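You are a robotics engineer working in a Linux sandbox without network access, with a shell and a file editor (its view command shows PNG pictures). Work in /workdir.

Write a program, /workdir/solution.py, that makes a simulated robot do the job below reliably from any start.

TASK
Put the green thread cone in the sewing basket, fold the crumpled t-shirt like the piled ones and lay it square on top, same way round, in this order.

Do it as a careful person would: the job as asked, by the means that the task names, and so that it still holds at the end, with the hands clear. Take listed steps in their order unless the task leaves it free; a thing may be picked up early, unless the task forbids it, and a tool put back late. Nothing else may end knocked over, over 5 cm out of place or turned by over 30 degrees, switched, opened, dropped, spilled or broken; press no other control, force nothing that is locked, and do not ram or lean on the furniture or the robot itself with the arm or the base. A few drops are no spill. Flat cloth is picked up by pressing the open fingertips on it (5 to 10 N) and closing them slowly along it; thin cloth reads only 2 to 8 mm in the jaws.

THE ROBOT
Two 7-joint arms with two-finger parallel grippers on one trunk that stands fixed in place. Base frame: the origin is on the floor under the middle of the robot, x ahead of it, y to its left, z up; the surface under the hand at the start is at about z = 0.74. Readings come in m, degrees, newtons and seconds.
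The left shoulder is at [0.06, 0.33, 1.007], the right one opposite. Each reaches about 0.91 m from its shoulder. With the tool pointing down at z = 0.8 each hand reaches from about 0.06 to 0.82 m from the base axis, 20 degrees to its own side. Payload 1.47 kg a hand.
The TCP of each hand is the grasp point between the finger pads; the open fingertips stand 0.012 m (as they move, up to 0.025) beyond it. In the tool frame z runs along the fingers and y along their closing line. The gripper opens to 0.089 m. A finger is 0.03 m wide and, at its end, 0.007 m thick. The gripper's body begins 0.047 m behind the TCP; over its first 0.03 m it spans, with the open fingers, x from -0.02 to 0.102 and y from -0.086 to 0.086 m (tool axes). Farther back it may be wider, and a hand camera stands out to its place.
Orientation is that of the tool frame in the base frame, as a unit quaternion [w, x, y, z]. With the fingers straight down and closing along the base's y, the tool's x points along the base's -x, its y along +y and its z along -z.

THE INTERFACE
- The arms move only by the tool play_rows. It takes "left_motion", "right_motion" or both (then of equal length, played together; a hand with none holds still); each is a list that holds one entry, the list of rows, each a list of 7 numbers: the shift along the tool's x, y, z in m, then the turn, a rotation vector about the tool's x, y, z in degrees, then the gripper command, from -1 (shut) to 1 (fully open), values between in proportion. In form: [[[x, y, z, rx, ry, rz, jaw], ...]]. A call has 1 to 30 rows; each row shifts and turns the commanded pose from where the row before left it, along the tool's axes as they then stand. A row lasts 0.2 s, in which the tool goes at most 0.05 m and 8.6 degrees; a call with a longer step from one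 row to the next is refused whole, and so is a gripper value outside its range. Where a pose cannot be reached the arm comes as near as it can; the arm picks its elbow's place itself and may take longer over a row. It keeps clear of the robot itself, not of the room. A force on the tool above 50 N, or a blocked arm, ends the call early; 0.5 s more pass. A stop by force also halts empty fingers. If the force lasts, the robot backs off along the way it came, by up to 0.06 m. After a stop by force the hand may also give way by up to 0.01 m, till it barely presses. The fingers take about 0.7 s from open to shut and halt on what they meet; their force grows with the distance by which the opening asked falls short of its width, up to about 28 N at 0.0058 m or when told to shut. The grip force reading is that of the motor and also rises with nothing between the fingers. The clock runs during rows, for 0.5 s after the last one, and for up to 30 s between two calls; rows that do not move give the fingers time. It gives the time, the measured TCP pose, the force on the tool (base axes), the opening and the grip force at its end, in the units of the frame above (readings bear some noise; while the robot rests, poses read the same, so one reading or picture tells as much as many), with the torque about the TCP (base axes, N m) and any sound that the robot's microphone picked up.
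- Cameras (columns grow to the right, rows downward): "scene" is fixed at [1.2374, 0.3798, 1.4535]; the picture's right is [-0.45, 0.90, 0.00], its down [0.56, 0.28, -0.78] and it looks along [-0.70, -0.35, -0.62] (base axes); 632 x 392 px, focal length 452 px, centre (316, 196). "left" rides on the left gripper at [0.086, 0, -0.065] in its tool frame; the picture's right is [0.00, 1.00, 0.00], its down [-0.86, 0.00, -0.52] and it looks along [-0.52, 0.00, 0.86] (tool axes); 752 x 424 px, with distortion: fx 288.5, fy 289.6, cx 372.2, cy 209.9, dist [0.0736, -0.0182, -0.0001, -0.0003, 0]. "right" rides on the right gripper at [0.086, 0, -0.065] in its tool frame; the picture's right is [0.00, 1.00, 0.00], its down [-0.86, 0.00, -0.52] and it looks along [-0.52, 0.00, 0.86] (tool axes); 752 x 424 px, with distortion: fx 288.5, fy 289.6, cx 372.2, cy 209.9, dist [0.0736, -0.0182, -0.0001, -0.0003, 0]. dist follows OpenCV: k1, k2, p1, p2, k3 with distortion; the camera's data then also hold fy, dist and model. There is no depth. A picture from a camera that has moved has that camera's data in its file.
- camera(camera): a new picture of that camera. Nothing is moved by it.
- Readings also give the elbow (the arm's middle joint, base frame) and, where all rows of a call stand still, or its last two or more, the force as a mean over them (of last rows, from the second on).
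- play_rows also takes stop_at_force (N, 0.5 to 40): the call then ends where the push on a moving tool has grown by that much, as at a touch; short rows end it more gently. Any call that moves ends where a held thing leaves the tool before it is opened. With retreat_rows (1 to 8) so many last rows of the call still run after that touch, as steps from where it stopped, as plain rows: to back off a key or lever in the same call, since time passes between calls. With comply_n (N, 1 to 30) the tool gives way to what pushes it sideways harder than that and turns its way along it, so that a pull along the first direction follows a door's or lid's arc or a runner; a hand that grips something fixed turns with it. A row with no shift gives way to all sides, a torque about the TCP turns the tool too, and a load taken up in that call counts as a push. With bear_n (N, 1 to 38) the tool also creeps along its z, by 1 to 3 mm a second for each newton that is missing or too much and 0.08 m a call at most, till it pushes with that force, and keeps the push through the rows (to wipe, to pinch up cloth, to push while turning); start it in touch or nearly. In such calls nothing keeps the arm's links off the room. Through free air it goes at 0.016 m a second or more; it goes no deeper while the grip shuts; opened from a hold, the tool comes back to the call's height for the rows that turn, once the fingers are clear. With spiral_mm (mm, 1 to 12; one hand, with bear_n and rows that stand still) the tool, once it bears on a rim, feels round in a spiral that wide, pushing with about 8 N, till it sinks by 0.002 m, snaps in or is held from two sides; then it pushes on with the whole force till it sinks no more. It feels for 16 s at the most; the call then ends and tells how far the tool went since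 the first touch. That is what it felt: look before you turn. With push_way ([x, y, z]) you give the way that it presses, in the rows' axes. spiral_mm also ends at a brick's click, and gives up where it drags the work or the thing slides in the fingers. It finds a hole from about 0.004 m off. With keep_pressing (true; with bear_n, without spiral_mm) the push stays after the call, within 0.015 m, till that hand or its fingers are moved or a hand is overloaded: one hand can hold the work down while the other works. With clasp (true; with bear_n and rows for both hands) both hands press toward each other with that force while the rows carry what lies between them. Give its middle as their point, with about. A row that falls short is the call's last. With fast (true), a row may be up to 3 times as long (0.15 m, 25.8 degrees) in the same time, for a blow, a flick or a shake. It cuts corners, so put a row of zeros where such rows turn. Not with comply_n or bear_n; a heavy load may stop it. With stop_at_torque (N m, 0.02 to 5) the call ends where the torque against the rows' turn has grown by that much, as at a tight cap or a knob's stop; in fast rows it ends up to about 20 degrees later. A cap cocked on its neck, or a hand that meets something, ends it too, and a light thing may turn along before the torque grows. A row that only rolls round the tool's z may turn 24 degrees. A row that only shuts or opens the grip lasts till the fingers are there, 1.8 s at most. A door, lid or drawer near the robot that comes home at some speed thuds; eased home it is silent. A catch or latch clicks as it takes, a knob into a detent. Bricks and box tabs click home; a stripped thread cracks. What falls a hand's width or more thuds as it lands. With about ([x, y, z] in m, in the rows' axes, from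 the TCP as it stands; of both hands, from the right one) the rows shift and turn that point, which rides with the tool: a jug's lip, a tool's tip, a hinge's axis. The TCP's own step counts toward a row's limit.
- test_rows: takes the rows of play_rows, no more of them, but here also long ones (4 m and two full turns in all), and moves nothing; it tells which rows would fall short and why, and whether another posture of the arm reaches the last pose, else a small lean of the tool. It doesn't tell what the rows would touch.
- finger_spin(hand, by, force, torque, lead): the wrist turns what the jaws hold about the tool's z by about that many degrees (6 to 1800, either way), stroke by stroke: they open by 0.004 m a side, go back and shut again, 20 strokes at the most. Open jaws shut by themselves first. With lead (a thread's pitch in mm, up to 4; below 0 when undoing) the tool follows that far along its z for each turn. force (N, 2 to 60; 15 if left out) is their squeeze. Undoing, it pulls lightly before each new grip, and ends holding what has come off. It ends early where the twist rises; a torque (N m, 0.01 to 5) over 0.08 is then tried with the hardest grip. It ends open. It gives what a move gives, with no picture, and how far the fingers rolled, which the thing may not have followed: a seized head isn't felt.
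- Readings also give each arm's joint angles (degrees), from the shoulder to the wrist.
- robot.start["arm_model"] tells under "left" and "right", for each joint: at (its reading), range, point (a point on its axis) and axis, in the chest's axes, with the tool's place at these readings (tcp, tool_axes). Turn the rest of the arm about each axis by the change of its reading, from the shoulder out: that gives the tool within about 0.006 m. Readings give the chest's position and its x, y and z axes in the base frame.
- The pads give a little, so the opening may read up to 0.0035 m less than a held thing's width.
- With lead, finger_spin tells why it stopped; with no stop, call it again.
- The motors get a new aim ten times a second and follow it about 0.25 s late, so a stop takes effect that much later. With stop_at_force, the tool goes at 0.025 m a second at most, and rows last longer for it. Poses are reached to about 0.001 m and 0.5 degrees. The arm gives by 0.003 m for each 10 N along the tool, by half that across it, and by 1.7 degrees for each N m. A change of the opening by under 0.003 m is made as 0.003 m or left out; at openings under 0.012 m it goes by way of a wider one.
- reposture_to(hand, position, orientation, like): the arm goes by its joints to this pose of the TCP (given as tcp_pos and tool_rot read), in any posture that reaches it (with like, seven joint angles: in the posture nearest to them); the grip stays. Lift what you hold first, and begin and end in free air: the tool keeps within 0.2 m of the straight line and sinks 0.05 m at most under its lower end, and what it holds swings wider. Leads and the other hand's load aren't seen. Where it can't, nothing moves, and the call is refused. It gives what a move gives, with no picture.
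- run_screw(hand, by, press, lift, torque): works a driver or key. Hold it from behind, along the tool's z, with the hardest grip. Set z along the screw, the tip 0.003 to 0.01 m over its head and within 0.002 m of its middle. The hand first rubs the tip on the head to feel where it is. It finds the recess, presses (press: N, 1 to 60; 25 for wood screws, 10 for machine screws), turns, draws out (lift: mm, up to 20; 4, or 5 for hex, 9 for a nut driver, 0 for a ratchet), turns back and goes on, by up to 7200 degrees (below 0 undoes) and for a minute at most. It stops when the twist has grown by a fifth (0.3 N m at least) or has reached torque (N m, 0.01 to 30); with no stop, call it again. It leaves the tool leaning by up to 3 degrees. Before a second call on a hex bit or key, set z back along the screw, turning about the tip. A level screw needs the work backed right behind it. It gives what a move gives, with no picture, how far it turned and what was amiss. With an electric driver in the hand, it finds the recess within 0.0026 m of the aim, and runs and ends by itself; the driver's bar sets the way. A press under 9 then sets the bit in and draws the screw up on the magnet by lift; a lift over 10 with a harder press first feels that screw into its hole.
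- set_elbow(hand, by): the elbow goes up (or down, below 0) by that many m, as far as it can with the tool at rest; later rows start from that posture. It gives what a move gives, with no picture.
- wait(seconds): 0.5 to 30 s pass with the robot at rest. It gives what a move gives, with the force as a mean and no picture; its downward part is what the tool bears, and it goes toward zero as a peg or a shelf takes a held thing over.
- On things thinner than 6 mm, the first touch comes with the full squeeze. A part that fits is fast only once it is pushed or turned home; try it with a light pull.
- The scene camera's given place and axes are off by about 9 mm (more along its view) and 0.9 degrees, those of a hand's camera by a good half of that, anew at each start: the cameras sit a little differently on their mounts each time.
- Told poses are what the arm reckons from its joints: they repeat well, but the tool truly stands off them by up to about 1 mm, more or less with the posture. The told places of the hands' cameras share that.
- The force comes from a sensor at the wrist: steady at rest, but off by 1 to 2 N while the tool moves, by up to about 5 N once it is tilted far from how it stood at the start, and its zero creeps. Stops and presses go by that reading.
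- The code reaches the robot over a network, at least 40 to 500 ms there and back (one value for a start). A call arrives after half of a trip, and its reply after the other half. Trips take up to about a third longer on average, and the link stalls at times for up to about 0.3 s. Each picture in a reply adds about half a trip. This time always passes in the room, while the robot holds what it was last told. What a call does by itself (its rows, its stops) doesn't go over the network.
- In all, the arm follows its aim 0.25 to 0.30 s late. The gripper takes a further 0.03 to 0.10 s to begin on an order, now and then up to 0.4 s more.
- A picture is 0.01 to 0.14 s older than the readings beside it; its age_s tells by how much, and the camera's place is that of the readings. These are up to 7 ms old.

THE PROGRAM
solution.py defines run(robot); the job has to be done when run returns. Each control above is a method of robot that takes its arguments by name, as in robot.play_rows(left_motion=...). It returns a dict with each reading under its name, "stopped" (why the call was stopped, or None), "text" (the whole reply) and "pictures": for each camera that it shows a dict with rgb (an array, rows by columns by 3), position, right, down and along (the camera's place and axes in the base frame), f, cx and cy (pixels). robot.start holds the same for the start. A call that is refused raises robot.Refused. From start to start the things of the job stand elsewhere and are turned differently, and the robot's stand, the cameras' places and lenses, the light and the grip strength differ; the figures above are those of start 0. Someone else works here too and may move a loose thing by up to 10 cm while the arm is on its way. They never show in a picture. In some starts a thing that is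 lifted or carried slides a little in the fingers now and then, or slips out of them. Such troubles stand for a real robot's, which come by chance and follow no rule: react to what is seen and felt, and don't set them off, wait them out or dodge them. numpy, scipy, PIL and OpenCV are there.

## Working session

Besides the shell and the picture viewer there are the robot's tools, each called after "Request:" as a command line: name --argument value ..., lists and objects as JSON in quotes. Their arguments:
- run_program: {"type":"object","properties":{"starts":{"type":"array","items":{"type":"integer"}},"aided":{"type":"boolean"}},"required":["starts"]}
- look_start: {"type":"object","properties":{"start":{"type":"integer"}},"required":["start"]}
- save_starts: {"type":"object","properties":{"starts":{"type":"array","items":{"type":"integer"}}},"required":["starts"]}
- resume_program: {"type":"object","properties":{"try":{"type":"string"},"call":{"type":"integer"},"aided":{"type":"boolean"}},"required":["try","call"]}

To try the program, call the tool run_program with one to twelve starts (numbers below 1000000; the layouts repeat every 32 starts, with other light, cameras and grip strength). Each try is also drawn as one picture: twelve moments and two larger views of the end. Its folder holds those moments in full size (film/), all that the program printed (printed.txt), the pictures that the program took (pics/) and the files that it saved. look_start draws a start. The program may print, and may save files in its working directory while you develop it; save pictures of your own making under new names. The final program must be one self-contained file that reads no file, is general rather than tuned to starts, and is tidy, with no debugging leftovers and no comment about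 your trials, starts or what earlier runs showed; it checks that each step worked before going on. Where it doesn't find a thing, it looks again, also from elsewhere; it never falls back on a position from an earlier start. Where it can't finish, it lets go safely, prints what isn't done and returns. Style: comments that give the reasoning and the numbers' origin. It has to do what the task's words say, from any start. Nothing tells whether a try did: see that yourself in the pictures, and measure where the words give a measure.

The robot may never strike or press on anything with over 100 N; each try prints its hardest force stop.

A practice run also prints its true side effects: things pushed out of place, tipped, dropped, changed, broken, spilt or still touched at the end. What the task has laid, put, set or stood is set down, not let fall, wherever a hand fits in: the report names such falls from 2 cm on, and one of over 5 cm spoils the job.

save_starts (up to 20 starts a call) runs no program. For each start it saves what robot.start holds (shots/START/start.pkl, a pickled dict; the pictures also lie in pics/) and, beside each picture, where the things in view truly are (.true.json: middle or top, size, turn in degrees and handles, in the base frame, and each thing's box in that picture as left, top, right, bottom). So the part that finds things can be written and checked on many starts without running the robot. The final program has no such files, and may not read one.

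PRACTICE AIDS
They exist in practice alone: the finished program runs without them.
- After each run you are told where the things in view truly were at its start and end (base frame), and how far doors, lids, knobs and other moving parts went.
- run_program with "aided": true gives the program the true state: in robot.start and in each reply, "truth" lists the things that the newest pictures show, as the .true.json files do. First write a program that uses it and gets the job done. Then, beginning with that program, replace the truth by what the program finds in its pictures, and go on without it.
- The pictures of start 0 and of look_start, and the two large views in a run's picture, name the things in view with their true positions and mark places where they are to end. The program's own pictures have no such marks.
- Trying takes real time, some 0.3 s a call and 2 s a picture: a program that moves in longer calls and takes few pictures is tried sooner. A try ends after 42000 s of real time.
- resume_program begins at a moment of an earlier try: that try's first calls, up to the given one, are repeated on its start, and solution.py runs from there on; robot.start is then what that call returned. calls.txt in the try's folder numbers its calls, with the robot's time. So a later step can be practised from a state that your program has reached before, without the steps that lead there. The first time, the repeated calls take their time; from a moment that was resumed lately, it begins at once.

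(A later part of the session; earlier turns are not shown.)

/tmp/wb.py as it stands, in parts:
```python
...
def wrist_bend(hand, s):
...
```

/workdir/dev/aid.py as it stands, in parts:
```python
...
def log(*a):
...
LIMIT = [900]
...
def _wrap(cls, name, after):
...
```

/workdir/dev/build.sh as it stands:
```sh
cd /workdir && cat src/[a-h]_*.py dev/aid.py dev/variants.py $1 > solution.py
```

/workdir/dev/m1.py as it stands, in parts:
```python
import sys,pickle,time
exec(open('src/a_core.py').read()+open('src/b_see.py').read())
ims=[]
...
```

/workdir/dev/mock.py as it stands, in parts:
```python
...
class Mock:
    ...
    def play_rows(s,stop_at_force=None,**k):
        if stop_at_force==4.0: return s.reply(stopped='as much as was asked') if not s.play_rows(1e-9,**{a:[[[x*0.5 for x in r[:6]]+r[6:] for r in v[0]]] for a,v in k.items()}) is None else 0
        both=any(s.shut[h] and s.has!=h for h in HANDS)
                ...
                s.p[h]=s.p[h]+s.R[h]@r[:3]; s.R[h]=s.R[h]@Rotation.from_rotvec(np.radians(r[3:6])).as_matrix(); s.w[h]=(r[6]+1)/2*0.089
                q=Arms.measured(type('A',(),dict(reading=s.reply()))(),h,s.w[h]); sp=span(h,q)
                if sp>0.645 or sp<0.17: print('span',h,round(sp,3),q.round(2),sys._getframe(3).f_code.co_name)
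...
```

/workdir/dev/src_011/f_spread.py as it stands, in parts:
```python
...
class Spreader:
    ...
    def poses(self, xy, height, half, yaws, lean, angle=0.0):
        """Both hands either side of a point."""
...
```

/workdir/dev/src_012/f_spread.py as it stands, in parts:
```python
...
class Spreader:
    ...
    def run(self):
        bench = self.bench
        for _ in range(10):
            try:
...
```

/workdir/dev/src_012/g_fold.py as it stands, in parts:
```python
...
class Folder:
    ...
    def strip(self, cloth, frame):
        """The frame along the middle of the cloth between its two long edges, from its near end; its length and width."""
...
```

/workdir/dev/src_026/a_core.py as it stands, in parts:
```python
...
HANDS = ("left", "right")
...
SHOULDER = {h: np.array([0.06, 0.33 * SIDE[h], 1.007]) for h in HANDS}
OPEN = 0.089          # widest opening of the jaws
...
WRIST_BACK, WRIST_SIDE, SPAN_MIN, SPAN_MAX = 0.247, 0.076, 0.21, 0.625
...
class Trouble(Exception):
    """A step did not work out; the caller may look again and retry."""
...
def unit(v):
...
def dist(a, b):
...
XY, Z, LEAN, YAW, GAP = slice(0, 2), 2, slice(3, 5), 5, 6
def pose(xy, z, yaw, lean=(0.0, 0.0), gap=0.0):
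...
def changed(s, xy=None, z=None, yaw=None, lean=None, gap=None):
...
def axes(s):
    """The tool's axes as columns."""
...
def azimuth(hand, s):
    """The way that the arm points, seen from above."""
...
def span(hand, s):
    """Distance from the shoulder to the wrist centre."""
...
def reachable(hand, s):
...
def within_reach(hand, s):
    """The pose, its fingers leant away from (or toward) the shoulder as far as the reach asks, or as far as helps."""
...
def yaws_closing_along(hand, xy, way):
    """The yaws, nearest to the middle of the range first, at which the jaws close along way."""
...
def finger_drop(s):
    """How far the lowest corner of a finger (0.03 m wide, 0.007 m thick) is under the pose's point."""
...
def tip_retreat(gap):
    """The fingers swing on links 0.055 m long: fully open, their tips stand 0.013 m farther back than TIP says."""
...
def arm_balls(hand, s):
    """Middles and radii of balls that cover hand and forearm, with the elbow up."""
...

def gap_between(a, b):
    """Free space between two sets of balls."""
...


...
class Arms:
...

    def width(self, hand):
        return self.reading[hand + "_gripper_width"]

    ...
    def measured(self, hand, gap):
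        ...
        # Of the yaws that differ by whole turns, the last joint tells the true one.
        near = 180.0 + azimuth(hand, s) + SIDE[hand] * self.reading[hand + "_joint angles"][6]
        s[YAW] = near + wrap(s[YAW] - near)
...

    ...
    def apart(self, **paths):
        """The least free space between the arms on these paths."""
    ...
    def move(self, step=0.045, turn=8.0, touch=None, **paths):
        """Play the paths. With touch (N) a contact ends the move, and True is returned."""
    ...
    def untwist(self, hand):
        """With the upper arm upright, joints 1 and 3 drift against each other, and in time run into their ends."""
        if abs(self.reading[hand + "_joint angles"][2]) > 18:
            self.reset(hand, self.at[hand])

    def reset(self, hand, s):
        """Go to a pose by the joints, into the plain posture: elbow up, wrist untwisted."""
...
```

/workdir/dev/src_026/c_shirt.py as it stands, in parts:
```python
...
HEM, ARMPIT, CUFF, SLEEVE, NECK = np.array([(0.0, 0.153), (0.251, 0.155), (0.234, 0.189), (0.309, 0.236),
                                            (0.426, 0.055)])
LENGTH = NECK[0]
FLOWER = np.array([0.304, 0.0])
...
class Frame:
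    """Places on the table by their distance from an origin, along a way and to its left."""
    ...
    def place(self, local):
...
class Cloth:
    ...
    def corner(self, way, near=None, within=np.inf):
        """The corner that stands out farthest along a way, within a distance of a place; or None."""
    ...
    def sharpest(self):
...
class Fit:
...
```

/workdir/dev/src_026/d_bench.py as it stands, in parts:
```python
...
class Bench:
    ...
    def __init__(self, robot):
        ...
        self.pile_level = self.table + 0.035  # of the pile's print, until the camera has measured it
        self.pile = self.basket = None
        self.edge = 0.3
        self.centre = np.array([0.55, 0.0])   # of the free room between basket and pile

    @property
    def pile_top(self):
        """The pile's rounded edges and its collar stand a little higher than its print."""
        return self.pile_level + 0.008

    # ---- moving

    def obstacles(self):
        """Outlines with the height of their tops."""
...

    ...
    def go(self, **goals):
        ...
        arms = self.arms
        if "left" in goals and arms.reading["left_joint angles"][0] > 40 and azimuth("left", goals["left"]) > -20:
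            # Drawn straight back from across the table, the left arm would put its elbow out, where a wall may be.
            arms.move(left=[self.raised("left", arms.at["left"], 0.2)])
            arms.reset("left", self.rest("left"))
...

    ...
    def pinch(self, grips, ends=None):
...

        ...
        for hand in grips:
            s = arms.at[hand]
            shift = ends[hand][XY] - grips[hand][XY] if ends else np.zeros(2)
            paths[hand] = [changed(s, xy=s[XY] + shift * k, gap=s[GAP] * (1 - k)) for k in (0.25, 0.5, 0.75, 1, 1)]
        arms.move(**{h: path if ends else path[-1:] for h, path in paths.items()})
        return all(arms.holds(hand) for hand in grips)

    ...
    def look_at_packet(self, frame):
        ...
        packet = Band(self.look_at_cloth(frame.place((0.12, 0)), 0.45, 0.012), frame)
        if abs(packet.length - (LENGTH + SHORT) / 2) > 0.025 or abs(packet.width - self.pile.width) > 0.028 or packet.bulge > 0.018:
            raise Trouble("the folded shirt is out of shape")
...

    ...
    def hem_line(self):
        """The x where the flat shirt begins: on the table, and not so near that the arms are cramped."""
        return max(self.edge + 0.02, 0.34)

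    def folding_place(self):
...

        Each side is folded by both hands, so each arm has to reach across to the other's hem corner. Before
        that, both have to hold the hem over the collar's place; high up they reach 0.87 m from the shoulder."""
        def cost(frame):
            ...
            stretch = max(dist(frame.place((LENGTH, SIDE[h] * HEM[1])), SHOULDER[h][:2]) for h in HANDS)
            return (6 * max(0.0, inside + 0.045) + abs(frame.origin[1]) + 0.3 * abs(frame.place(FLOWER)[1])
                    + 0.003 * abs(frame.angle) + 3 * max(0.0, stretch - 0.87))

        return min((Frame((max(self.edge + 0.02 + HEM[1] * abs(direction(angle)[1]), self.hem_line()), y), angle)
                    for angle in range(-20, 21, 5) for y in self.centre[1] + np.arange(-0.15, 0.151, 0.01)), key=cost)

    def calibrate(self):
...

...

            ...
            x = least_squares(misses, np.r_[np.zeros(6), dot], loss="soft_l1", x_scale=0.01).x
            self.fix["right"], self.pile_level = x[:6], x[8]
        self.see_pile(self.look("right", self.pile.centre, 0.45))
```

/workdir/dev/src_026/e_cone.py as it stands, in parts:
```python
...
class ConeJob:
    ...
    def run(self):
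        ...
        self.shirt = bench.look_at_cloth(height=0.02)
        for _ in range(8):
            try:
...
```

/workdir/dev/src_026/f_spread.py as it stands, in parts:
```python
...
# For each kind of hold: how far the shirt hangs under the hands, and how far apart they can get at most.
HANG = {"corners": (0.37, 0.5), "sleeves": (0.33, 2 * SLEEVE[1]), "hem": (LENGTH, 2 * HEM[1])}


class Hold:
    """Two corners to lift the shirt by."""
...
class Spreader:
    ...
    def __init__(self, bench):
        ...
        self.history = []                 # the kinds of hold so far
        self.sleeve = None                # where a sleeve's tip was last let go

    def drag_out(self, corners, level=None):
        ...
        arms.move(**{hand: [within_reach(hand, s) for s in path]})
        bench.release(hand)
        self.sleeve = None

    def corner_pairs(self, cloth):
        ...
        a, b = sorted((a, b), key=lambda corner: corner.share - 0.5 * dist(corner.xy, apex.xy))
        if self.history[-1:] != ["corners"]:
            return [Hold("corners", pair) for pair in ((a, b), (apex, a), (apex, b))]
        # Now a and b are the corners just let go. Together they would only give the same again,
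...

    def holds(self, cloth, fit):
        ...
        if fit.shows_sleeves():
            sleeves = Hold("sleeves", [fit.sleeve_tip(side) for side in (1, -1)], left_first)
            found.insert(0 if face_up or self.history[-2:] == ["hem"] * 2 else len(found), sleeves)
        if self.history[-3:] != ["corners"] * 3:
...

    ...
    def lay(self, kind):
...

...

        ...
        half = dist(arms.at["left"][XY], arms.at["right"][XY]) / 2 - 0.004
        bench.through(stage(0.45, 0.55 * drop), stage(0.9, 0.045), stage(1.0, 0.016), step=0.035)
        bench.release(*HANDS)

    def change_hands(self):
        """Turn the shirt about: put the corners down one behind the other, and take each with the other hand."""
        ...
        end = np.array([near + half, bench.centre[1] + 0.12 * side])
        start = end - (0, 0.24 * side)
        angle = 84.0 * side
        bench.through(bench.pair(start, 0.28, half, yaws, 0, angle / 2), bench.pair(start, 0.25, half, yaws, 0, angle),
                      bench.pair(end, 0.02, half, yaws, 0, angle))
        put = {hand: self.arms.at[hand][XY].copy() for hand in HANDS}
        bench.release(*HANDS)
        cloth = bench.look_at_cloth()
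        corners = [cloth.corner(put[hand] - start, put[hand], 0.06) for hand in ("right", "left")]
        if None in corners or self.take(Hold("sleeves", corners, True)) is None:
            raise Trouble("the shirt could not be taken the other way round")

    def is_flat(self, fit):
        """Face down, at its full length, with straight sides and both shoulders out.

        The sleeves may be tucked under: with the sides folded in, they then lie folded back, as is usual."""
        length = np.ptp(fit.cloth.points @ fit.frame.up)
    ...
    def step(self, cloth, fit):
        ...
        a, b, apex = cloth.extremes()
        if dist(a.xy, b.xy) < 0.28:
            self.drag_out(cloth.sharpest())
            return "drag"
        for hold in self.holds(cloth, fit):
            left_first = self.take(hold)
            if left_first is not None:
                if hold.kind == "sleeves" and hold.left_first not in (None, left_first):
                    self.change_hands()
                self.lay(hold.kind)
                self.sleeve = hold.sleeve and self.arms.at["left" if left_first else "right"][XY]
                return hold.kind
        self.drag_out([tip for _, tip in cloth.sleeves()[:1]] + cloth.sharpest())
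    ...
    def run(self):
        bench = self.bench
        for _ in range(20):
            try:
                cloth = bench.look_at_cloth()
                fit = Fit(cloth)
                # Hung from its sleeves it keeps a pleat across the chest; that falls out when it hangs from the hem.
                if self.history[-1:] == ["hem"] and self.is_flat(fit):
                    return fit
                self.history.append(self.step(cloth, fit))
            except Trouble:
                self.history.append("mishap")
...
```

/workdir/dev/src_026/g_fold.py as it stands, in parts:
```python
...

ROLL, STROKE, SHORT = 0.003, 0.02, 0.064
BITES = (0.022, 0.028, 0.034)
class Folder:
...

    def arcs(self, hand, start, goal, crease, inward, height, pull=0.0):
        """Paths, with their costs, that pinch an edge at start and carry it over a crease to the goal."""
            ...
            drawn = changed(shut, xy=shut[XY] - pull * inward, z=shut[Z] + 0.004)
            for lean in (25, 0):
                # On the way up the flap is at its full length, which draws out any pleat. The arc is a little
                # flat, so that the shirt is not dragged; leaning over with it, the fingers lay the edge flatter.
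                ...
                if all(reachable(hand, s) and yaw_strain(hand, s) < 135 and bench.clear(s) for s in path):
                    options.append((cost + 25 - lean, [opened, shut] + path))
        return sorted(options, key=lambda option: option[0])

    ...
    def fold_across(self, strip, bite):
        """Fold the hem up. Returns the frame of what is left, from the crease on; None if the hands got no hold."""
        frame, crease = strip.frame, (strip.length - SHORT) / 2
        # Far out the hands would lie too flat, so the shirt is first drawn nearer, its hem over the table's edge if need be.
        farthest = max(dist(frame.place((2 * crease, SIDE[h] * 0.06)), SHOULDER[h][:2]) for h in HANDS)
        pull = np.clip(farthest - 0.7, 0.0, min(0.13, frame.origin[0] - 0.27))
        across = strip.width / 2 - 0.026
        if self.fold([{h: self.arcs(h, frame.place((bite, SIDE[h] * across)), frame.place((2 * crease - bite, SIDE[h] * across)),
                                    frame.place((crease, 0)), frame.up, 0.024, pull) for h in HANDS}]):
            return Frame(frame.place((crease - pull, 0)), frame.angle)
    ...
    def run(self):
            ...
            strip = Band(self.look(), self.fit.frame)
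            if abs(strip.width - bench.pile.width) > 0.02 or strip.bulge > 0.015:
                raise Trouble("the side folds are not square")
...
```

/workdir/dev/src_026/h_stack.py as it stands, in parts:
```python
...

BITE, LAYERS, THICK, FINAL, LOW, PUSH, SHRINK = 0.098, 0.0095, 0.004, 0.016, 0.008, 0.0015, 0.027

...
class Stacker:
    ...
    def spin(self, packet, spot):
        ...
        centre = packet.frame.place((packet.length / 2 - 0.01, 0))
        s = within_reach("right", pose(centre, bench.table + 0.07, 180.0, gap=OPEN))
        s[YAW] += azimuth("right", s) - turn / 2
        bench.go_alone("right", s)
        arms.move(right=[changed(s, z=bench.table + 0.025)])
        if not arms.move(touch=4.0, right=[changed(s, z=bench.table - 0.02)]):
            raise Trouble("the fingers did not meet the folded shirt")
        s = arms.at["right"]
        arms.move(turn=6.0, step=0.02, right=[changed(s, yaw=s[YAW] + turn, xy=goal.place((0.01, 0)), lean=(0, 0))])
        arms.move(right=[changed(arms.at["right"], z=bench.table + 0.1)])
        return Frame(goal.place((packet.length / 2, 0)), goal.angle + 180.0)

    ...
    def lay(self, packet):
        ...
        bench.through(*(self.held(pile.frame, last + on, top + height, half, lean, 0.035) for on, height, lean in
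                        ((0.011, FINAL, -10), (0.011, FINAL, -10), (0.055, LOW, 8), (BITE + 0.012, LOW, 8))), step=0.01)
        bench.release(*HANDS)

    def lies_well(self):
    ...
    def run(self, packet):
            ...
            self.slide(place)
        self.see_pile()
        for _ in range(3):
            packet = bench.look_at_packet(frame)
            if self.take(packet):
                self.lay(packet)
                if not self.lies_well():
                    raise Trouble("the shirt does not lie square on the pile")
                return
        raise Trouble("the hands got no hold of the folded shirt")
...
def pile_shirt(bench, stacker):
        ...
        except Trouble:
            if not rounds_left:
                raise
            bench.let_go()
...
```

```bash
cd /workdir; python3 - <<'E'
import re
def sub(f, a, b, n=1):
    s = open(f).read()
    assert s.count(a) >= 1, (f, a)
    assert n != 1 or s.count(a) == 1, (f, a, s.count(a))
    open(f, 'w').write(s.replace(a, b))

A = 'src/a_core.py'
sub(A, '''def gap_between(a, b):''', '''def wrist_bend(hand, s):
    """The angle between forearm and fingers. Under 40 degrees the wrist's joint is nearly straight."""
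    wrist, elbow = arm_balls(hand, s)[0][[-6, -1]]
    return np.degrees(np.arccos(unit(wrist - elbow) @ axes(s)[:, 2]))


def gap_between(a, b):''')
sub(A, '''    def width(self, hand):''', '''    @property
    def time(self):
        return self.reading["time"]

    def joint(self, hand, number):
        return self.reading[hand + "_joint angles"][number - 1]

    def width(self, hand):''')
sub(A, '''SIDE[hand] * self.reading[hand + "_joint angles"][6]''', '''SIDE[hand] * self.joint(hand, 7)''')
sub(A, '''        if abs(self.reading[hand + "_joint angles"][2]) > 18:
            self.reset(hand, self.at[hand])
''', '''        s = self.at[hand]
        if abs(self.joint(hand, 3)) > 18:
            self.reset(hand, s)
        # Quite upright, the two joints share one axis and can't be told apart; 0.1 m nearer they can.
        nearer = changed(s, xy=s[XY] + 0.1 * unit(SHOULDER[hand][:2] - s[XY]))
        if abs(self.joint(hand, 3)) > 30 and reachable(hand, nearer) and self.apart(**{hand: [nearer]}) > 0.03:
            self.reset(hand, nearer)
            self.move(**{hand: [s]})
''')

D = 'src/d_bench.py'
sub(D, '''        if "left" in goals and arms.reading["left_joint angles"][0] > 40 and azimuth("left", goals["left"]) > -20:
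            # Drawn straight back from across the table, the left arm would put its elbow out, where a wall may be.
''', '''        if ("left" in goals and azimuth("left", goals["left"]) > -20
                and (arms.joint("left", 1) > 40 or abs(arms.joint("left", 3)) > 35)):
            # Drawn straight back from across the table, the left arm would put its elbow out, where a wall may be.
''')
sub(D, '''        self.pile = self.basket = None
''', '''        self.pile_top = self.table + 0.045    # what a fingertip meets, until one has felt it
        self.pile = self.basket = None
''')
sub(D, '''    @property
    def pile_top(self):
        """The pile's rounded edges and its collar stand a little higher than its print."""
        return self.pile_level + 0.008

''', '')
sub(D, '''            self.fix["right"], self.pile_level = x[:6], x[8]
''', '''            # The pile's rounded edges and its collar stand a little higher than its print.
            self.fix["right"], self.pile_level, self.pile_top = x[:6], x[8], x[8] + 0.008
''')
sub(D, '''            s = arms.at[hand]
            shift = ends[hand][XY] - grips[hand][XY] if ends else np.zeros(2)
            paths[hand] = [changed(s, xy=s[XY] + shift * k, gap=s[GAP] * (1 - k)) for k in (0.25, 0.5, 0.75, 1, 1)]
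''', '''            s = arms.at[hand]
            change = ends[hand] - grips[hand] if ends else np.zeros(7)
            paths[hand] = [changed(s + change * k, gap=s[GAP] * (1 - k)) for k in (0.25, 0.5, 0.75, 1, 1)]
''')
sub(D, '''        return max(self.edge + 0.02, 0.34)''', '''        return max(self.edge + 0.012, 0.34)''')
sub(D, '''high up they reach 0.87 m from the shoulder."""''', '''high up they reach 0.855 m from the shoulder."""''')
sub(D, '''            return (6 * max(0.0, inside + 0.045) + abs(frame.origin[1]) + 0.3 * abs(frame.place(FLOWER)[1])
                    + 0.003 * abs(frame.angle) + 3 * max(0.0, stretch - 0.87))''',
'''            return (4 * max(0.0, inside + 0.04) + abs(frame.origin[1]) + 0.3 * abs(frame.place(FLOWER)[1])
                    + 0.003 * abs(frame.angle) + 6 * max(0.0, stretch - 0.855))''')
sub(D, '''max(self.edge + 0.02 + HEM[1]''', '''max(self.edge + 0.012 + HEM[1]''')

F = 'src/f_spread.py'
sub(F, '''        self.sleeve = None                # where a sleeve's tip was last let go
''', '''        self.put = []                     # where the hands last let go
        self.sleeve = None                # the one of those places where a sleeve's tip lies
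''')
sub(F, '''        bench.release(hand)
        self.sleeve = None
''', '''        self.put, self.sleeve = [arms.at[hand][XY].copy()], None
        bench.release(hand)
''')
sub(F, '''        if self.history[-1:] != ["corners"]:
''', '''        if self.history[-1:] != ["corners"] or max(min(dist(end.xy, p) for p in self.put) for end in (a, b)) > 0.07:
''')
sub(F, '''            sleeves = Hold("sleeves", [fit.sleeve_tip(side) for side in (1, -1)], left_first)
''', '''            tips = [fit.sleeve_tip(side) or (fit.outermost(side) if fit.shows_hem() else None) for side in (1, -1)]
            sleeves = Hold("sleeves", tips, left_first)
''')
sub(F, '''stage(1.0, 0.016), step=0.035)
        bench.release(*HANDS)
''', '''stage(1.0, 0.016), step=0.035)
        self.put = [arms.at[hand][XY].copy() for hand in HANDS]
        bench.release(*HANDS)
''')
sub(F, '''        start = end - (0, 0.24 * side)
        angle = 84.0 * side
        bench.through(bench.pair(start, 0.28, half, yaws, 0, angle / 2), bench.pair(start, 0.25, half, yaws, 0, angle),
                      bench.pair(end, 0.02, half, yaws, 0, angle))
        put = {hand: self.arms.at[hand][XY].copy() for hand in HANDS}
        bench.release(*HANDS)
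        cloth = bench.look_at_cloth()
        corners = [cloth.corner(put[hand] - start, put[hand], 0.06) for hand in ("right", "left")]
''', '''        angle = 84.0 * side
        # The shirt is trailed there from as far to the other side as the arms have room for.
        for trail in (0.24, 0.18, 0.12, 0.06):
            start = end - (0, trail * side)
            stations = [bench.pair(start, 0.28, half, yaws, 0, angle / 2), bench.pair(start, 0.25, half, yaws, 0, angle),
                        bench.pair(end, 0.02, half, yaws, 0, angle)]
            if self.arms.apart(**{hand: [poses[hand] for poses in stations] for hand in HANDS}) > 0.01:
                break
        bench.through(*stations)
        put = {hand: self.arms.at[hand][XY].copy() for hand in HANDS}
        bench.release(*HANDS)
        cloth = bench.look_at_cloth()
        corners = [cloth.corner(put[hand] - end + (0, 0.06 * side), put[hand], 0.06) for hand in ("right", "left")]
''')
sub(F, '''        if dist(a.xy, b.xy) < 0.28:
            self.drag_out(cloth.sharpest())
            return "drag"
''', '''        if dist(a.xy, b.xy) < 0.28:
            corners = cloth.sharpest()
            if self.history[-1:] == ["drag"]:
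                # Hung from the same corner it would fall the same way.
                corners.sort(key=lambda corner: -dist(corner.xy, self.put[0]))
            self.drag_out(corners)
            return "drag"
''')
sub(F, '''                self.sleeve = hold.sleeve and self.arms.at["left" if left_first else "right"][XY]
''', '''                self.sleeve = hold.sleeve and self.put[0 if left_first else 1]
''')
sub(F, '''        for _ in range(20):
            try:
                cloth = bench.look_at_cloth()
                fit = Fit(cloth)
                # Hung from its sleeves it keeps a pleat across the chest; that falls out when it hangs from the hem.
                if self.history[-1:] == ["hem"] and self.is_flat(fit):
                    return fit
                self.history.append(self.step(cloth, fit))
''', '''        for steps_left in reversed(range(25)):
            try:
                cloth = bench.look_at_cloth()
                fit = Fit(cloth)
                # Hung from its sleeves it keeps a pleat across the chest; that falls out when it hangs from the hem.
                if self.history[-1:] == ["hem"] and self.is_flat(fit):
                    return fit
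                if not steps_left or self.arms.time > LAST_LIFT:
                    break
                self.history.append(self.step(cloth, fit))
''')
sub(F, '''HANG = {''', '''HANG = {''')
sub(F, '''"hem": (LENGTH, 2 * HEM[1])}
''', '''"hem": (LENGTH, 2 * HEM[1])}
# A round of spreading, folding and piling takes 400 to 800 s. After so many seconds none is begun, and none carried on.
LAST_ROUND, LAST_LIFT = 1900.0, 2600.0
''')

G = 'src/g_fold.py'
sub(G, '''ROLL, STROKE, SHORT = 0.003, 0.02, 0.064''', '''ROLL, STROKE, SHORT = 0.003, 0.02, 0.044''')
sub(G, '''    def arcs(self, hand, start, goal, crease, inward, height, pull=0.0):''', '''    def arcs(self, hand, start, goal, crease, inward, height, pull=0.0, loose_layers=False):''')
sub(G, '''            for lean in (25, 0):
''', '''            pinch = [opened, shut]
            if loose_layers:
                # With the inner finger up on four layers, the hand tips so that the outer one stays on the table
                # and gets under the lowest. It comes down only once it is safely in from the table's edge.
                pinch = [changed(s, lean=s[LEAN] + tip * inward) for s, tip in ((opened, 5.5), (shut, 14.0))]
                pinch = [changed(s, z=bench.table + finger_drop(s) + up) for s, up in zip(pinch, (-0.0005, -0.001))]
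            for lean in (25, 12, 0):
''')
sub(G, '''                    options.append((cost + 25 - lean, [opened, shut] + path))
''', '''                    # Through a straight wrist the arm would swing its elbow about.
                    straight = max(0.0, 40 - min(wrist_bend(hand, s) for s in path))
                    options.append((cost + 25 - lean + 3 * straight, pinch + path))
''')
sub(G, '''        frame, crease = strip.frame, (strip.length - SHORT) / 2
        # Far out the hands would lie too flat, so the shirt is first drawn nearer, its hem over the table's edge if need be.
''', '''        frame, crease = strip.frame, (LENGTH + 0.004 - SHORT) / 2
        # The shirt is first drawn nearer: by 0.02 m to pull out any pleat, and by more where the hands would
        # lie too flat at the far end, its hem over the table's edge if need be.
''')
sub(G, '''        pull = np.clip(farthest - 0.7, 0.0, min(0.13, frame.origin[0] - 0.27))''', '''        pull = np.clip(farthest - 0.7, 0.02, np.clip(frame.origin[0] - 0.27, 0.02, 0.13))''')
sub(G, '''frame.up, 0.024, pull) for h in HANDS}]):''', '''frame.up, 0.024, pull, True) for h in HANDS}]):''')
sub(G, '''            if abs(strip.width - bench.pile.width) > 0.02 or strip.bulge > 0.015:''', '''            if abs(strip.width - 2 * self.half) > 0.022 or strip.bulge > 0.015:''')
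sub(D, '''abs(packet.width - self.pile.width) > 0.028''', '''abs(packet.width - self.pile.width - 0.005) > 0.025''')

H = 'src/h_stack.py'
sub(H, '''BITE, LAYERS, THICK, FINAL, LOW, PUSH, SHRINK = 0.098, 0.0095, 0.004, 0.016, 0.008, 0.0015, 0.027''',
       '''BITE, LAYERS, THICK, FINAL, LOW, PUSH, SHRINK = 0.078, 0.0095, 0.004, 0.018, 0.012, 0.0015, 0.022
REACH, PIN, EXTRA = 0.06, 0.014, 0.001''')
sub(H, '''        s = within_reach("right", pose(centre, bench.table + 0.07, 180.0, gap=OPEN))
        s[YAW] += azimuth("right", s) - turn / 2
        bench.go_alone("right", s)
        arms.move(right=[changed(s, z=bench.table + 0.025)])
        if not arms.move(touch=4.0, right=[changed(s, z=bench.table - 0.02)]):
            raise Trouble("the fingers did not meet the folded shirt")
        s = arms.at["right"]
        arms.move(turn=6.0, step=0.02, right=[changed(s, yaw=s[YAW] + turn, xy=goal.place((0.01, 0)), lean=(0, 0))])
        arms.move(right=[changed(arms.at["right"], z=bench.table + 0.1)])
''', '''        # Both fingertips bear only if the hand stands upright, here and at the goal.
        hand = min(("right", "left"), key=lambda h: max(SPAN_MAX, *(span(h, pose(xy, bench.table, 180.0)) for xy in (centre, spot))))
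        s = within_reach(hand, pose(centre, bench.table + 0.07, 180.0, gap=OPEN))
        s[YAW] += azimuth(hand, s) - turn / 2
        bench.go_alone(hand, s)
        arms.move(**{hand: [changed(s, z=bench.table + 0.025)]})
        if not arms.move(touch=4.0, **{hand: [changed(s, z=bench.table - 0.02)]}):
            raise Trouble("the fingers did not meet the folded shirt")
        s = arms.at[hand]
        arms.move(turn=6.0, step=0.02, **{hand: [changed(s, yaw=s[YAW] + turn, xy=goal.place((0.01, 0)), lean=(0, 0))]})
        arms.move(**{hand: [changed(arms.at[hand], z=bench.table + 0.1)]})
''')
sub(H, '''                        ((0.011, FINAL, -10), (0.011, FINAL, -10), (0.055, LOW, 8), (BITE + 0.012, LOW, 8))), step=0.01)
        bench.release(*HANDS)
''', '''                        ((0.011, FINAL, -10), (0.011, FINAL, -10), (0.04, LOW, 8), (REACH, LOW, 8))), step=0.01)
        bench.release(*HANDS)

    def touch(self, frame):
        """Set the nearly shut fingertips lightly on the pile at a frame, their closing line along it."""
        bench, arms = self.bench, self.arms
        yaw = yaws_closing_along("right", frame.origin, frame.up)[0]
        s = within_reach("right", pose(frame.origin, bench.pile_top + 0.03, yaw, gap=0.012))
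        bench.go(right=s)
        if not arms.move(touch=3.0, right=[changed(s, z=bench.pile_top - 0.02)]):
            raise Trouble("the fingers did not meet the pile")
        return arms.at["right"]

    def feel_pile(self):
        """The strokes that follow have to clear the pile by a few mm, and the camera's height is not that good."""
        s = self.touch(self.bench.pile.frame)
        self.bench.pile_top = s[Z] - finger_drop(s)
        self.arms.move(right=[changed(s, z=s[Z] + 0.05)])

    def smooth(self):
        """Stroke the collar's end flat, on either side of the neck.

        As the jaws open, one fingertip stays put and holds the shirt, so the other can't drag it off the pile."""
        bench, pile = self.bench, self.bench.pile
        for side in (1, -1):
            frame = Frame(pile.frame.place((PIN, 0.035 * side)), pile.frame.angle + 20 * side)
            s = self.touch(frame)
            _, closing, down = axes(s).T
            away = closing * np.sign(closing[:2] @ frame.up)
            path = [changed(s, gap=gap) for gap in np.linspace(s[GAP], OPEN, 14)]
            for t in path:
                t[:3] += away * (t[GAP] - s[GAP]) / 2 + down * (tip_retreat(t[GAP]) + EXTRA)
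            self.arms.move(right=[*path, path[-1], changed(path[-1], z=s[Z] + 0.06)])
''')
sub(H, '''        self.see_pile()
        for _ in range(3):
''', '''        self.see_pile()
        self.feel_pile()
        for _ in range(3):
''')
sub(H, '''                self.lay(packet)
''', '''                self.lay(packet)
                bench.go(**{hand: bench.rest(hand) for hand in HANDS})
                self.smooth()
''')
sub(H, '''            if not rounds_left:
''', '''            if not rounds_left or bench.arms.time > LAST_ROUND:
''')
sub('src/e_cone.py', 'for _ in range(8):', 'for _ in range(10):')
E
grep -n "lay\b\|def lay" src/h_stack.py; python3 -c "
import pickle
L=pickle.load(open('dev/layouts.pkl','rb'))
for n in sorted(L): l=L[n]; print(n, 'edge %.2f'%l['edge'], 'pile',l['pile'].round(2), round(l['pyaw']), 'basket', l['basket'].round(2), 'cone', l['cone'].round(2))
"
```

```text
201:    def lay(self, packet):
277:                self.lay(packet)
0 edge 0.34 pile [ 0.73 -0.45] -21 basket [0.62 0.32] cone [ 0.52 -0.33]
1 edge 0.19 pile [ 0.47 -0.43] 22 basket [0.51 0.4 ] cone [ 0.28 -0.22]
2 edge 0.36 pile [ 0.6 -0.3] -17 basket [0.7  0.49] cone [0.44 0.01]
3 edge 0.29 pile [ 0.67 -0.4 ] -10 basket [0.5 0.4] cone [ 0.37 -0.27]
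4 edge 0.19 pile [ 0.56 -0.48] -2 basket [0.38 0.29] cone [ 0.39 -0.33]
5 edge 0.25 pile [ 0.53 -0.43] 0 basket [0.46 0.34] cone [ 0.41 -0.25]
6 edge 0.23 pile [ 0.57 -0.43] 3 basket [0.42 0.34] cone [ 0.34 -0.37]
7 edge 0.20 pile [ 0.46 -0.33] 13 basket [0.41 0.45] cone [ 0.24 -0.26]
8 edge 0.26 pile [ 0.55 -0.29] 22 basket [0.53 0.51] cone [ 0.38 -0.02]
9 edge 0.19 pile [ 0.37 -0.43] 35 basket [0.46 0.39] cone [ 0.28 -0.18]
10 edge 0.25 pile [ 0.6  -0.36] -16 basket [0.59 0.44] cone [ 0.29 -0.2 ]
11 edge 0.21 pile [ 0.45 -0.3 ] -22 basket [0.47 0.48] cone [ 0.26 -0.04]
12 edge 0.19 pile [ 0.4 -0.5] 11 basket [0.47 0.28] cone [ 0.4  -0.27]
13 edge 0.19 pile [ 0.55 -0.4 ] -22 basket [0.53 0.37] cone [ 0.35 -0.14]
14 edge 0.40 pile [ 0.6  -0.48] 0 basket [0.67 0.3 ] cone [ 0.57 -0.29]
15 edge 0.20 pile [ 0.45 -0.43] 73 basket [0.36 0.36] cone [ 0.37 -0.23]
16 edge 0.19 pile [ 0.33 -0.4 ] -2 basket [0.37 0.37] cone [ 0.24 -0.21]
17 edge 0.20 pile [ 0.55 -0.36] -6 basket [0.44 0.45] cone [ 0.33 -0.26]
18 edge 0.32 pile [ 0.57 -0.52] 10 basket [0.7  0.24] cone [ 0.51 -0.33]
19 edge 0.23 pile [ 0.55 -0.54] -3 basket [0.52 0.23] cone [ 0.36 -0.37]
20 edge 0.28 pile [ 0.49 -0.5 ] 3 basket [0.58 0.27] cone [ 0.41 -0.26]
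21 edge 0.39 pile [ 0.66 -0.53] -6 basket [0.59 0.29] cone [ 0.57 -0.36]
22 edge 0.29 pile [ 0.67 -0.59] -26 basket [0.53 0.21] cone [ 0.37 -0.36]
23 edge 0.20 pile [ 0.54 -0.3 ] -1 basket [0.5  0.48] cone [ 0.28 -0.1 ]
24 edge 0.38 pile [ 0.7  -0.45] -29 basket [0.62 0.27] cone [ 0.51 -0.31]
25 edge 0.16 pile [ 0.48 -0.49] -8 basket [0.35 0.29] cone [ 0.29 -0.34]
26 edge 0.39 pile [ 0.66 -0.17] 11 basket [0.62 0.58] cone [0.51 0.06]
27 edge 0.24 pile [ 0.54 -0.22] 3 basket [0.45 0.55] cone [ 0.31 -0.19]
28 edge 0.24 pile [ 0.52 -0.47] 30 basket [0.57 0.34] cone [ 0.34 -0.31]
29 edge 0.29 pile [ 0.64 -0.25] -11 basket [0.63 0.57] cone [ 0.43 -0.17]
30 edge 0.29 pile [ 0.55 -0.29] 23 basket [0.6  0.54] cone [ 0.44 -0.08]
31 edge 0.28 pile [ 0.64 -0.27] 5 basket [0.6  0.54] cone [ 0.43 -0.02]
```

```bash
cd /workdir; python3 - <<'E'
def sub(f, a, b):
    s = open(f).read(); assert s.count(a) == 1, (f, a, s.count(a)); open(f, 'w').write(s.replace(a, b))
H = 'src/h_stack.py'
sub(H, '''        bench.go(right=s)
        if not arms.move(touch=3.0''', '''        bench.go_alone("right", s)
        if not arms.move(touch=3.0''')
sub(H, '''                bench.go(**{hand: bench.rest(hand) for hand in HANDS})
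''', '')
sub(H, '''    def smooth(self):''', '''    def smooth(self, aside=0.035, slant=20):''')
sub(H, '''(PIN, 0.035 * side)), pile.frame.angle + 20 * side)''', '''(PIN, aside * side)), pile.frame.angle + slant * side)''')
E
cat > dev/variants.py <<'E'
VARIANTS = {}
for n in (15, 26, 12, 2, 18, 9): VARIANTS[n] = dict(SHORT=0.044, BITE=0.078)
for n in (14, 8, 25): VARIANTS[n] = dict(SHORT=0.034, BITE=0.068)
for n in (22, 24, 5): VARIANTS[n] = dict(SHORT=0.054, BITE=0.088)
LIMIT[0] = 860
def _after_take(s, r, p):
    log('   HELD', r, [s.arms.width(h) for h in HANDS])
_wrap(Stacker, 'take', _after_take)
def stereo(s):
    for dy in (0.1, 0.0, -0.1):
        try: s.bench.look("right", s.bench.pile.centre + (0, dy), 0.42)
        except Trouble: pass
def _felt(s, r):
    log('   FELT %.4f level %.4f' % (s.bench.pile_top, s.bench.pile_level)); s.bench.pile_top = 0.782; stereo(s)
_wrap(Stacker, 'feel_pile', _felt)
_wrap(Stacker, 'touch', lambda s, r, f: log('   TOUCH', r.round(4)))
_wrap(Stacker, 'lay', lambda s, r, p: stereo(s))
_smooth = Stacker.smooth
def smooth2(s):
    _smooth(s); stereo(s); _smooth(s, 0.06, 0); stereo(s)
Stacker.smooth = smooth2
_well = Stacker.lies_well
Stacker.lies_well = lambda s: _well(s) or True
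E
sh dev/build.sh; sed -i 's/if stop_at_force==4.0: return/if stop_at_force==4.0 or (stop_at_force==3.0 and s.has is None): return/' dev/mock.py
for n in 15 26 12 14 22 24 9; do python3 dev/mock.py $n line,sleeves,flatup,inline,sleeves,flat,half,strip,packet,none 2>&1 | tail -4 | cut -c1-400; done
```

```text
  File "solution.py", line 231, in measured
    near = 180.0 + azimuth(hand, s) + SIDE[hand] * self.joint(hand, 7)
                                                   ^^^^^^^^^^
AttributeError: 'A' object has no attribute 'joint'
  File "solution.py", line 231, in measured
    near = 180.0 + azimuth(hand, s) + SIDE[hand] * self.joint(hand, 7)
                                                   ^^^^^^^^^^
AttributeError: 'A' object has no attribute 'joint'
  File "solution.py", line 231, in measured
    near = 180.0 + azimuth(hand, s) + SIDE[hand] * self.joint(hand, 7)
                                                   ^^^^^^^^^^
AttributeError: 'A' object has no attribute 'joint'
  File "solution.py", line 231, in measured
    near = 180.0 + azimuth(hand, s) + SIDE[hand] * self.joint(hand, 7)
                                                   ^^^^^^^^^^
AttributeError: 'A' object has no attribute 'joint'
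  File "solution.py", line 231, in measured
    near = 180.0 + azimuth(hand, s) + SIDE[hand] * self.joint(hand, 7)
                                                   ^^^^^^^^^^
AttributeError: 'A' object has no attribute 'joint'
  File "solution.py", line 231, in measured
    near = 180.0 + azimuth(hand, s) + SIDE[hand] * self.joint(hand, 7)
                                                   ^^^^^^^^^^
AttributeError: 'A' object has no attribute 'joint'
  File "solution.py", line 231, in measured
    near = 180.0 + azimuth(hand, s) + SIDE[hand] * self.joint(hand, 7)
                                                   ^^^^^^^^^^
AttributeError: 'A' object has no attribute 'joint'
```

```bash
cd /workdir; sed -i "s/dict(reading=s.reply())/dict(reading=s.reply(),joint=lambda *a:0)/g" dev/mock.py
for n in 15 26 12 14 22 9 2 8 18 25 5; do python3 dev/mock.py $n line,sleeves,flatup,inline,sleeves,flat,half,strip,packet,none 2>&1 | tail -4 | cut -c1-400; grep -E "PAIR" /tmp/mock/log.txt | tail -5 | cut -c1-200; done
```

```text
  5.4000e-02] move
arms 0.006 move through
arms 0.006 move through
15 edge 0.20 y0 -0.01 ([0.34, 0.0], 0.0) none time 360 calls 240 []
   PAIR [329, 156] (45, [([-10.0, -0.0, 180.0], [0.0, 6.0, 180.0]), ([-10.0, -0.0, 180.0], [-10.0, 25.0, 180.0])])
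   PAIR [51, 115] (187, [([39.0, 10.0, 195.0], [39.0, 35.0, 195.0]), ([26.0, 15.0, 210.0], [26.0, 40.0, 210.0])])
   PAIR [57, 118] (177, [([30.0, 0.0, 180.0], [30.0, 0.0, 180.0]), ([39.0, -10.0, 165.0], [39.0, -35.0, 165.0])])
   PAIR [330, 157] (46, [([-10.0, -0.0, 180.0], [-10.0, -25.0, 180.0]), ([-10.0, -0.0, 180.0], [0.0, -6.0, 180.0])])
   PAIR [153, 156] (64, [([5.0, -10.0, 270.0], [-7.0, -18.0, 270.0]), ([5.0, -0.0, 90.0], [-3.0, 9.0, 90.0])])
arms 0.006 move through
arms 0.006 move through
arms 0.006 move through
26 edge 0.39 y0 0.21 ([0.4, 0.2], 0.0) none time 383 calls 244 []
   PAIR [249, 18] (69, [([0.0, -0.0, 180.0], [2.0, 25.0, 180.0]), ([40.0, -0.0, 180.0], [40.0, -0.0, 180.0])])
   PAIR [0, 74] None
   PAIR [115, 158] (105, [([10.0, -0.0, 180.0], [10.0, -25.0, 180.0]), ([29.0, -8.0, 165.0], [29.0, -33.0, 165.0])])
   PAIR [100, 118] (97, [([-10.0, 0.0, 180.0], [-10.0, -25.0, 180.0]), ([10.0, -0.0, 180.0], [33.0, 19.0, 180.0])])
   PAIR [189, 127] (54, [([5.0, -10.0, 270.0], [-19.0, -11.0, 270.0]), ([5.0, -0.0, 120.0], [2.0, 21.0, 120.0])])
  5.4000e-02] move
arms 0.006 move through
arms 0.006 move through
12 edge 0.19 y0 -0.10 ([0.34, -0.01], 0.0) none time 391 calls 259 []
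   PAIR [326, 146] (45, [([-10.0, -0.0, 180.0], [2.0, 4.0, 180.0]), ([-10.0, -0.0, 180.0], [-10.0, 25.0, 180.0])])
   PAIR [54, 115] (161, [([10.0, 0.0, 180.0], [10.0, 25.0, 180.0]), ([17.0, 10.0, 210.0], [17.0, 35.0, 210.0])])
   PAIR [42, 109] (236, [([26.0, -15.0, 150.0], [26.0, -40.0, 150.0]), ([10.0, 0.0, 180.0], [10.0, -25.0, 180.0])])
   PAIR [327, 158] (50, [([-10.0, -0.0, 180.0], [-10.0, -25.0, 180.0]), ([0.0, 0.0, 180.0], [0.0, 0.0, 180.0])])
   PAIR [150, 153] (67, [([5.0, -10.0, 270.0], [-5.0, -19.0, 270.0]), ([5.0, -0.0, 90.0], [-5.0, 8.0, 90.0])])
  File "/workdir/dev/mock.py", line 67, in camera
    elif s.shape=='packet': poly(rectangle(PK[0].place((0.12,0)),PK[0].up,0.24,0.178),0.752,Y)
                                           ^^^^^^^^^^^
AttributeError: 'NoneType' object has no attribute 'place'
   PAIR [3, 144] (46, [([32.0, -25.0, 142.0], [32.0, -25.0, 142.0]), ([0.0, -0.0, 124.0], [0.0, -0.0, 124.0])])
   PAIR [152, 0] None
   PAIR [0, 145] None
   PAIR [145, 0] None
   PAIR [0, 152] None
arms -0.028 move release
arms -0.05 move go
time limit
22 edge 0.29 y0 -0.18 ([0.34, -0.1], 0.0) none time 861 calls 598 ['the pile is not to be seen see_pile run pile_shirt', 'the shirt is not to be seen look_at_cloth run pile_shirt', 'the shirt is not to be seen look_at_cloth run pile_shirt', 'the shirt is not to be seen look_at_cloth run pile_shirt']
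   PAIR [120, 151] (71, [([39.0, 10.0, 195.0], [39.0, 35.0, 195.0]), ([10.0, 0.0, 180.0], [10.0, 25.0, 180.0])])
   PAIR [0, 56] None
   PAIR [315, 161] (68, [([30.0, 0.0, 180.0], [30.0, 0.0, 180.0]), ([10.0, 0.0, 180.0], [10.0, -25.0, 180.0])])
   PAIR [138, 153] (65, [([5.0, 0.0, 255.0], [-5.0, -13.0, 255.0]), ([5.0, 20.0, 90.0], [-19.0, 22.0, 90.0])])
   PAIR [145, 121] (16, [([0.0, 0.0, 225.0], [0.0, 0.0, 225.0]), ([0.0, 0.0, 221.0], [0.0, 0.0, 221.0])])
arms 0.006 move through
arms 0.006 move through
arms 0.006 move through
9 edge 0.19 y0 0.01 ([0.34, 0.0], 0.0) none time 393 calls 258 []
   PAIR [329, 156] (46, [([-10.0, -0.0, 180.0], [0.0, 6.0, 180.0]), ([-10.0, -0.0, 180.0], [-10.0, 25.0, 180.0])])
   PAIR [51, 115] (186, [([39.0, 10.0, 195.0], [39.0, 35.0, 195.0]), ([26.0, 15.0, 210.0], [26.0, 40.0, 210.0])])
   PAIR [60, 118] (177, [([30.0, 0.0, 180.0], [30.0, 0.0, 180.0]), ([39.0, -10.0, 165.0], [39.0, -35.0, 165.0])])
   PAIR [330, 157] (46, [([-10.0, -0.0, 180.0], [-10.0, -25.0, 180.0]), ([-10.0, -0.0, 180.0], [0.0, -6.0, 180.0])])
   PAIR [156, 156] (64, [([6.0, -10.0, 270.0], [-7.0, -18.0, 270.0]), ([5.0, 0.0, 90.0], [-3.0, 9.0, 90.0])])
arms 0.006 move through
arms 0.006 move through
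arms 0.006 move through
2 edge 0.36 y0 0.12 ([0.39, 0.02], 5.0) none time 391 calls 261 []
   PAIR [319, 145] (42, [([0.0, 0.0, 185.0], [4.0, -2.0, 185.0]), ([-10.0, -1.0, 185.0], [-12.0, 24.0, 185.0])])
   PAIR [9, 121] None
   PAIR [24, 118] (214, [([27.0, -13.0, 155.0], [29.0, -38.0, 155.0]), ([36.0, -17.0, 155.0], [38.0, -42.0, 155.0])])
   PAIR [164, 151] (107, [([-9.0, -3.0, 200.0], [-7.0, -28.0, 200.0]), ([8.0, 6.0, 215.0], [10.0, 7.0, 215.0])])
   PAIR [144, 159] (73, [([4.0, -9.0, 260.0], [-14.0, -17.0, 260.0]), ([5.0, 0.0, 95.0], [-2.0, 9.0, 95.0])])
arms 0.006 move through
arms 0.006 move through
arms 0.008 move through
8 edge 0.27 y0 0.13 ([0.34, 0.01], 15.0) none time 360 calls 240 []
   PAIR [357, 138] (25, [([-10.0, -3.0, 195.0], [-5.0, 16.0, 195.0]), ([-10.0, -3.0, 195.0], [-16.0, 22.0, 195.0])])
   PAIR [48, 133] (150, [([35.0, 20.0, 210.0], [28.0, 44.0, 210.0]), ([21.0, 21.0, 225.0], [15.0, 45.0, 225.0])])
   PAIR [60, 106] (117, [([19.0, -5.0, 165.0], [26.0, -29.0, 165.0]), ([0.0, 0.0, 195.0], [6.0, -24.0, 195.0])])
   PAIR [228, 176] (64, [([39.0, 10.0, 195.0], [45.0, -14.0, 195.0]), ([0.0, 0.0, 195.0], [19.0, -14.0, 195.0])])
   PAIR [108, 171] (92, [([5.0, 1.0, 255.0], [-22.0, -7.0, 255.0]), ([3.0, 11.0, 105.0], [-5.0, 17.0, 105.0])])
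  5.4000e-02] move
arms 0.006 move through
arms 0.006 move through
18 edge 0.32 y0 -0.13 ([0.39, 0.0], -20.0) none time 404 calls 263 []
   PAIR [150, 179] (73, [([9.0, -3.0, 160.0], [31.0, 10.0, 160.0]), ([38.0, -14.0, 160.0], [46.0, 10.0, 160.0])])
   PAIR [12, 106] (179, [([0.0, -0.0, 160.0], [9.0, 23.0, 160.0]), ([30.0, 5.0, 190.0], [38.0, 29.0, 190.0])])
   PAIR [30, 154] (166, [([19.0, -23.0, 130.0], [11.0, -46.0, 130.0]), ([38.0, -14.0, 160.0], [29.0, -37.0, 160.0])])
   PAIR [372, 125] (14, [([0.0, -0.0, 160.0], [-9.0, -23.0, 160.0]), ([0.0, -0.0, 160.0], [3.0, -19.0, 160.0])])
   PAIR [183, 114] (81, [([2.0, -11.0, 250.0], [-6.0, -13.0, 250.0]), ([5.0, -2.0, 100.0], [-23.0, 9.0, 100.0])])
  5.4000e-02] move
arms 0.006 move through
arms 0.006 move through
25 edge 0.16 y0 -0.10 ([0.34, -0.01], 0.0) none time 403 calls 261 []
   PAIR [336, 145] (45, [([-10.0, -0.0, 180.0], [2.0, 4.0, 180.0]), ([-10.0, -0.0, 180.0], [-10.0, 25.0, 180.0])])
   PAIR [60, 112] (181, [([39.0, 11.0, 195.0], [38.0, 36.0, 195.0]), ([30.0, 0.0, 180.0], [30.0, 0.0, 180.0])])
   PAIR [48, 115] (190, [([26.0, -15.0, 150.0], [26.0, -40.0, 150.0]), ([39.0, -10.0, 165.0], [39.0, -35.0, 165.0])])
   PAIR [330, 157] (49, [([-10.0, 0.0, 180.0], [-10.0, -25.0, 180.0]), ([0.0, -0.0, 180.0], [0.0, -0.0, 180.0])])
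   PAIR [150, 153] (68, [([5.0, -10.0, 270.0], [-5.0, -19.0, 270.0]), ([5.0, -0.0, 90.0], [-3.0, 9.0, 90.0])])
  5.4000e-02] move
arms 0.006 move through
arms 0.006 move through
5 edge 0.26 y0 -0.05 ([0.34, 0.0], 0.0) none time 391 calls 259 []
   PAIR [329, 156] (46, [([-10.0, -0.0, 180.0], [0.0, 6.0, 180.0]), ([-10.0, -0.0, 180.0], [-10.0, 25.0, 180.0])])
   PAIR [54, 115] (185, [([39.0, 10.0, 195.0], [39.0, 35.0, 195.0]), ([26.0, 15.0, 210.0], [26.0, 40.0, 210.0])])
   PAIR [60, 118] (177, [([30.0, 0.0, 180.0], [30.0, 0.0, 180.0]), ([39.0, -10.0, 165.0], [39.0, -35.0, 165.0])])
   PAIR [330, 157] (46, [([-10.0, -0.0, 180.0], [-10.0, -25.0, 180.0]), ([-10.0, -0.0, 180.0], [0.0, -6.0, 180.0])])
   PAIR [156, 156] (64, [([6.0, -10.0, 270.0], [-7.0, -18.0, 270.0]), ([5.0, 0.0, 90.0], [-5.0, 9.0, 90.0])])
```

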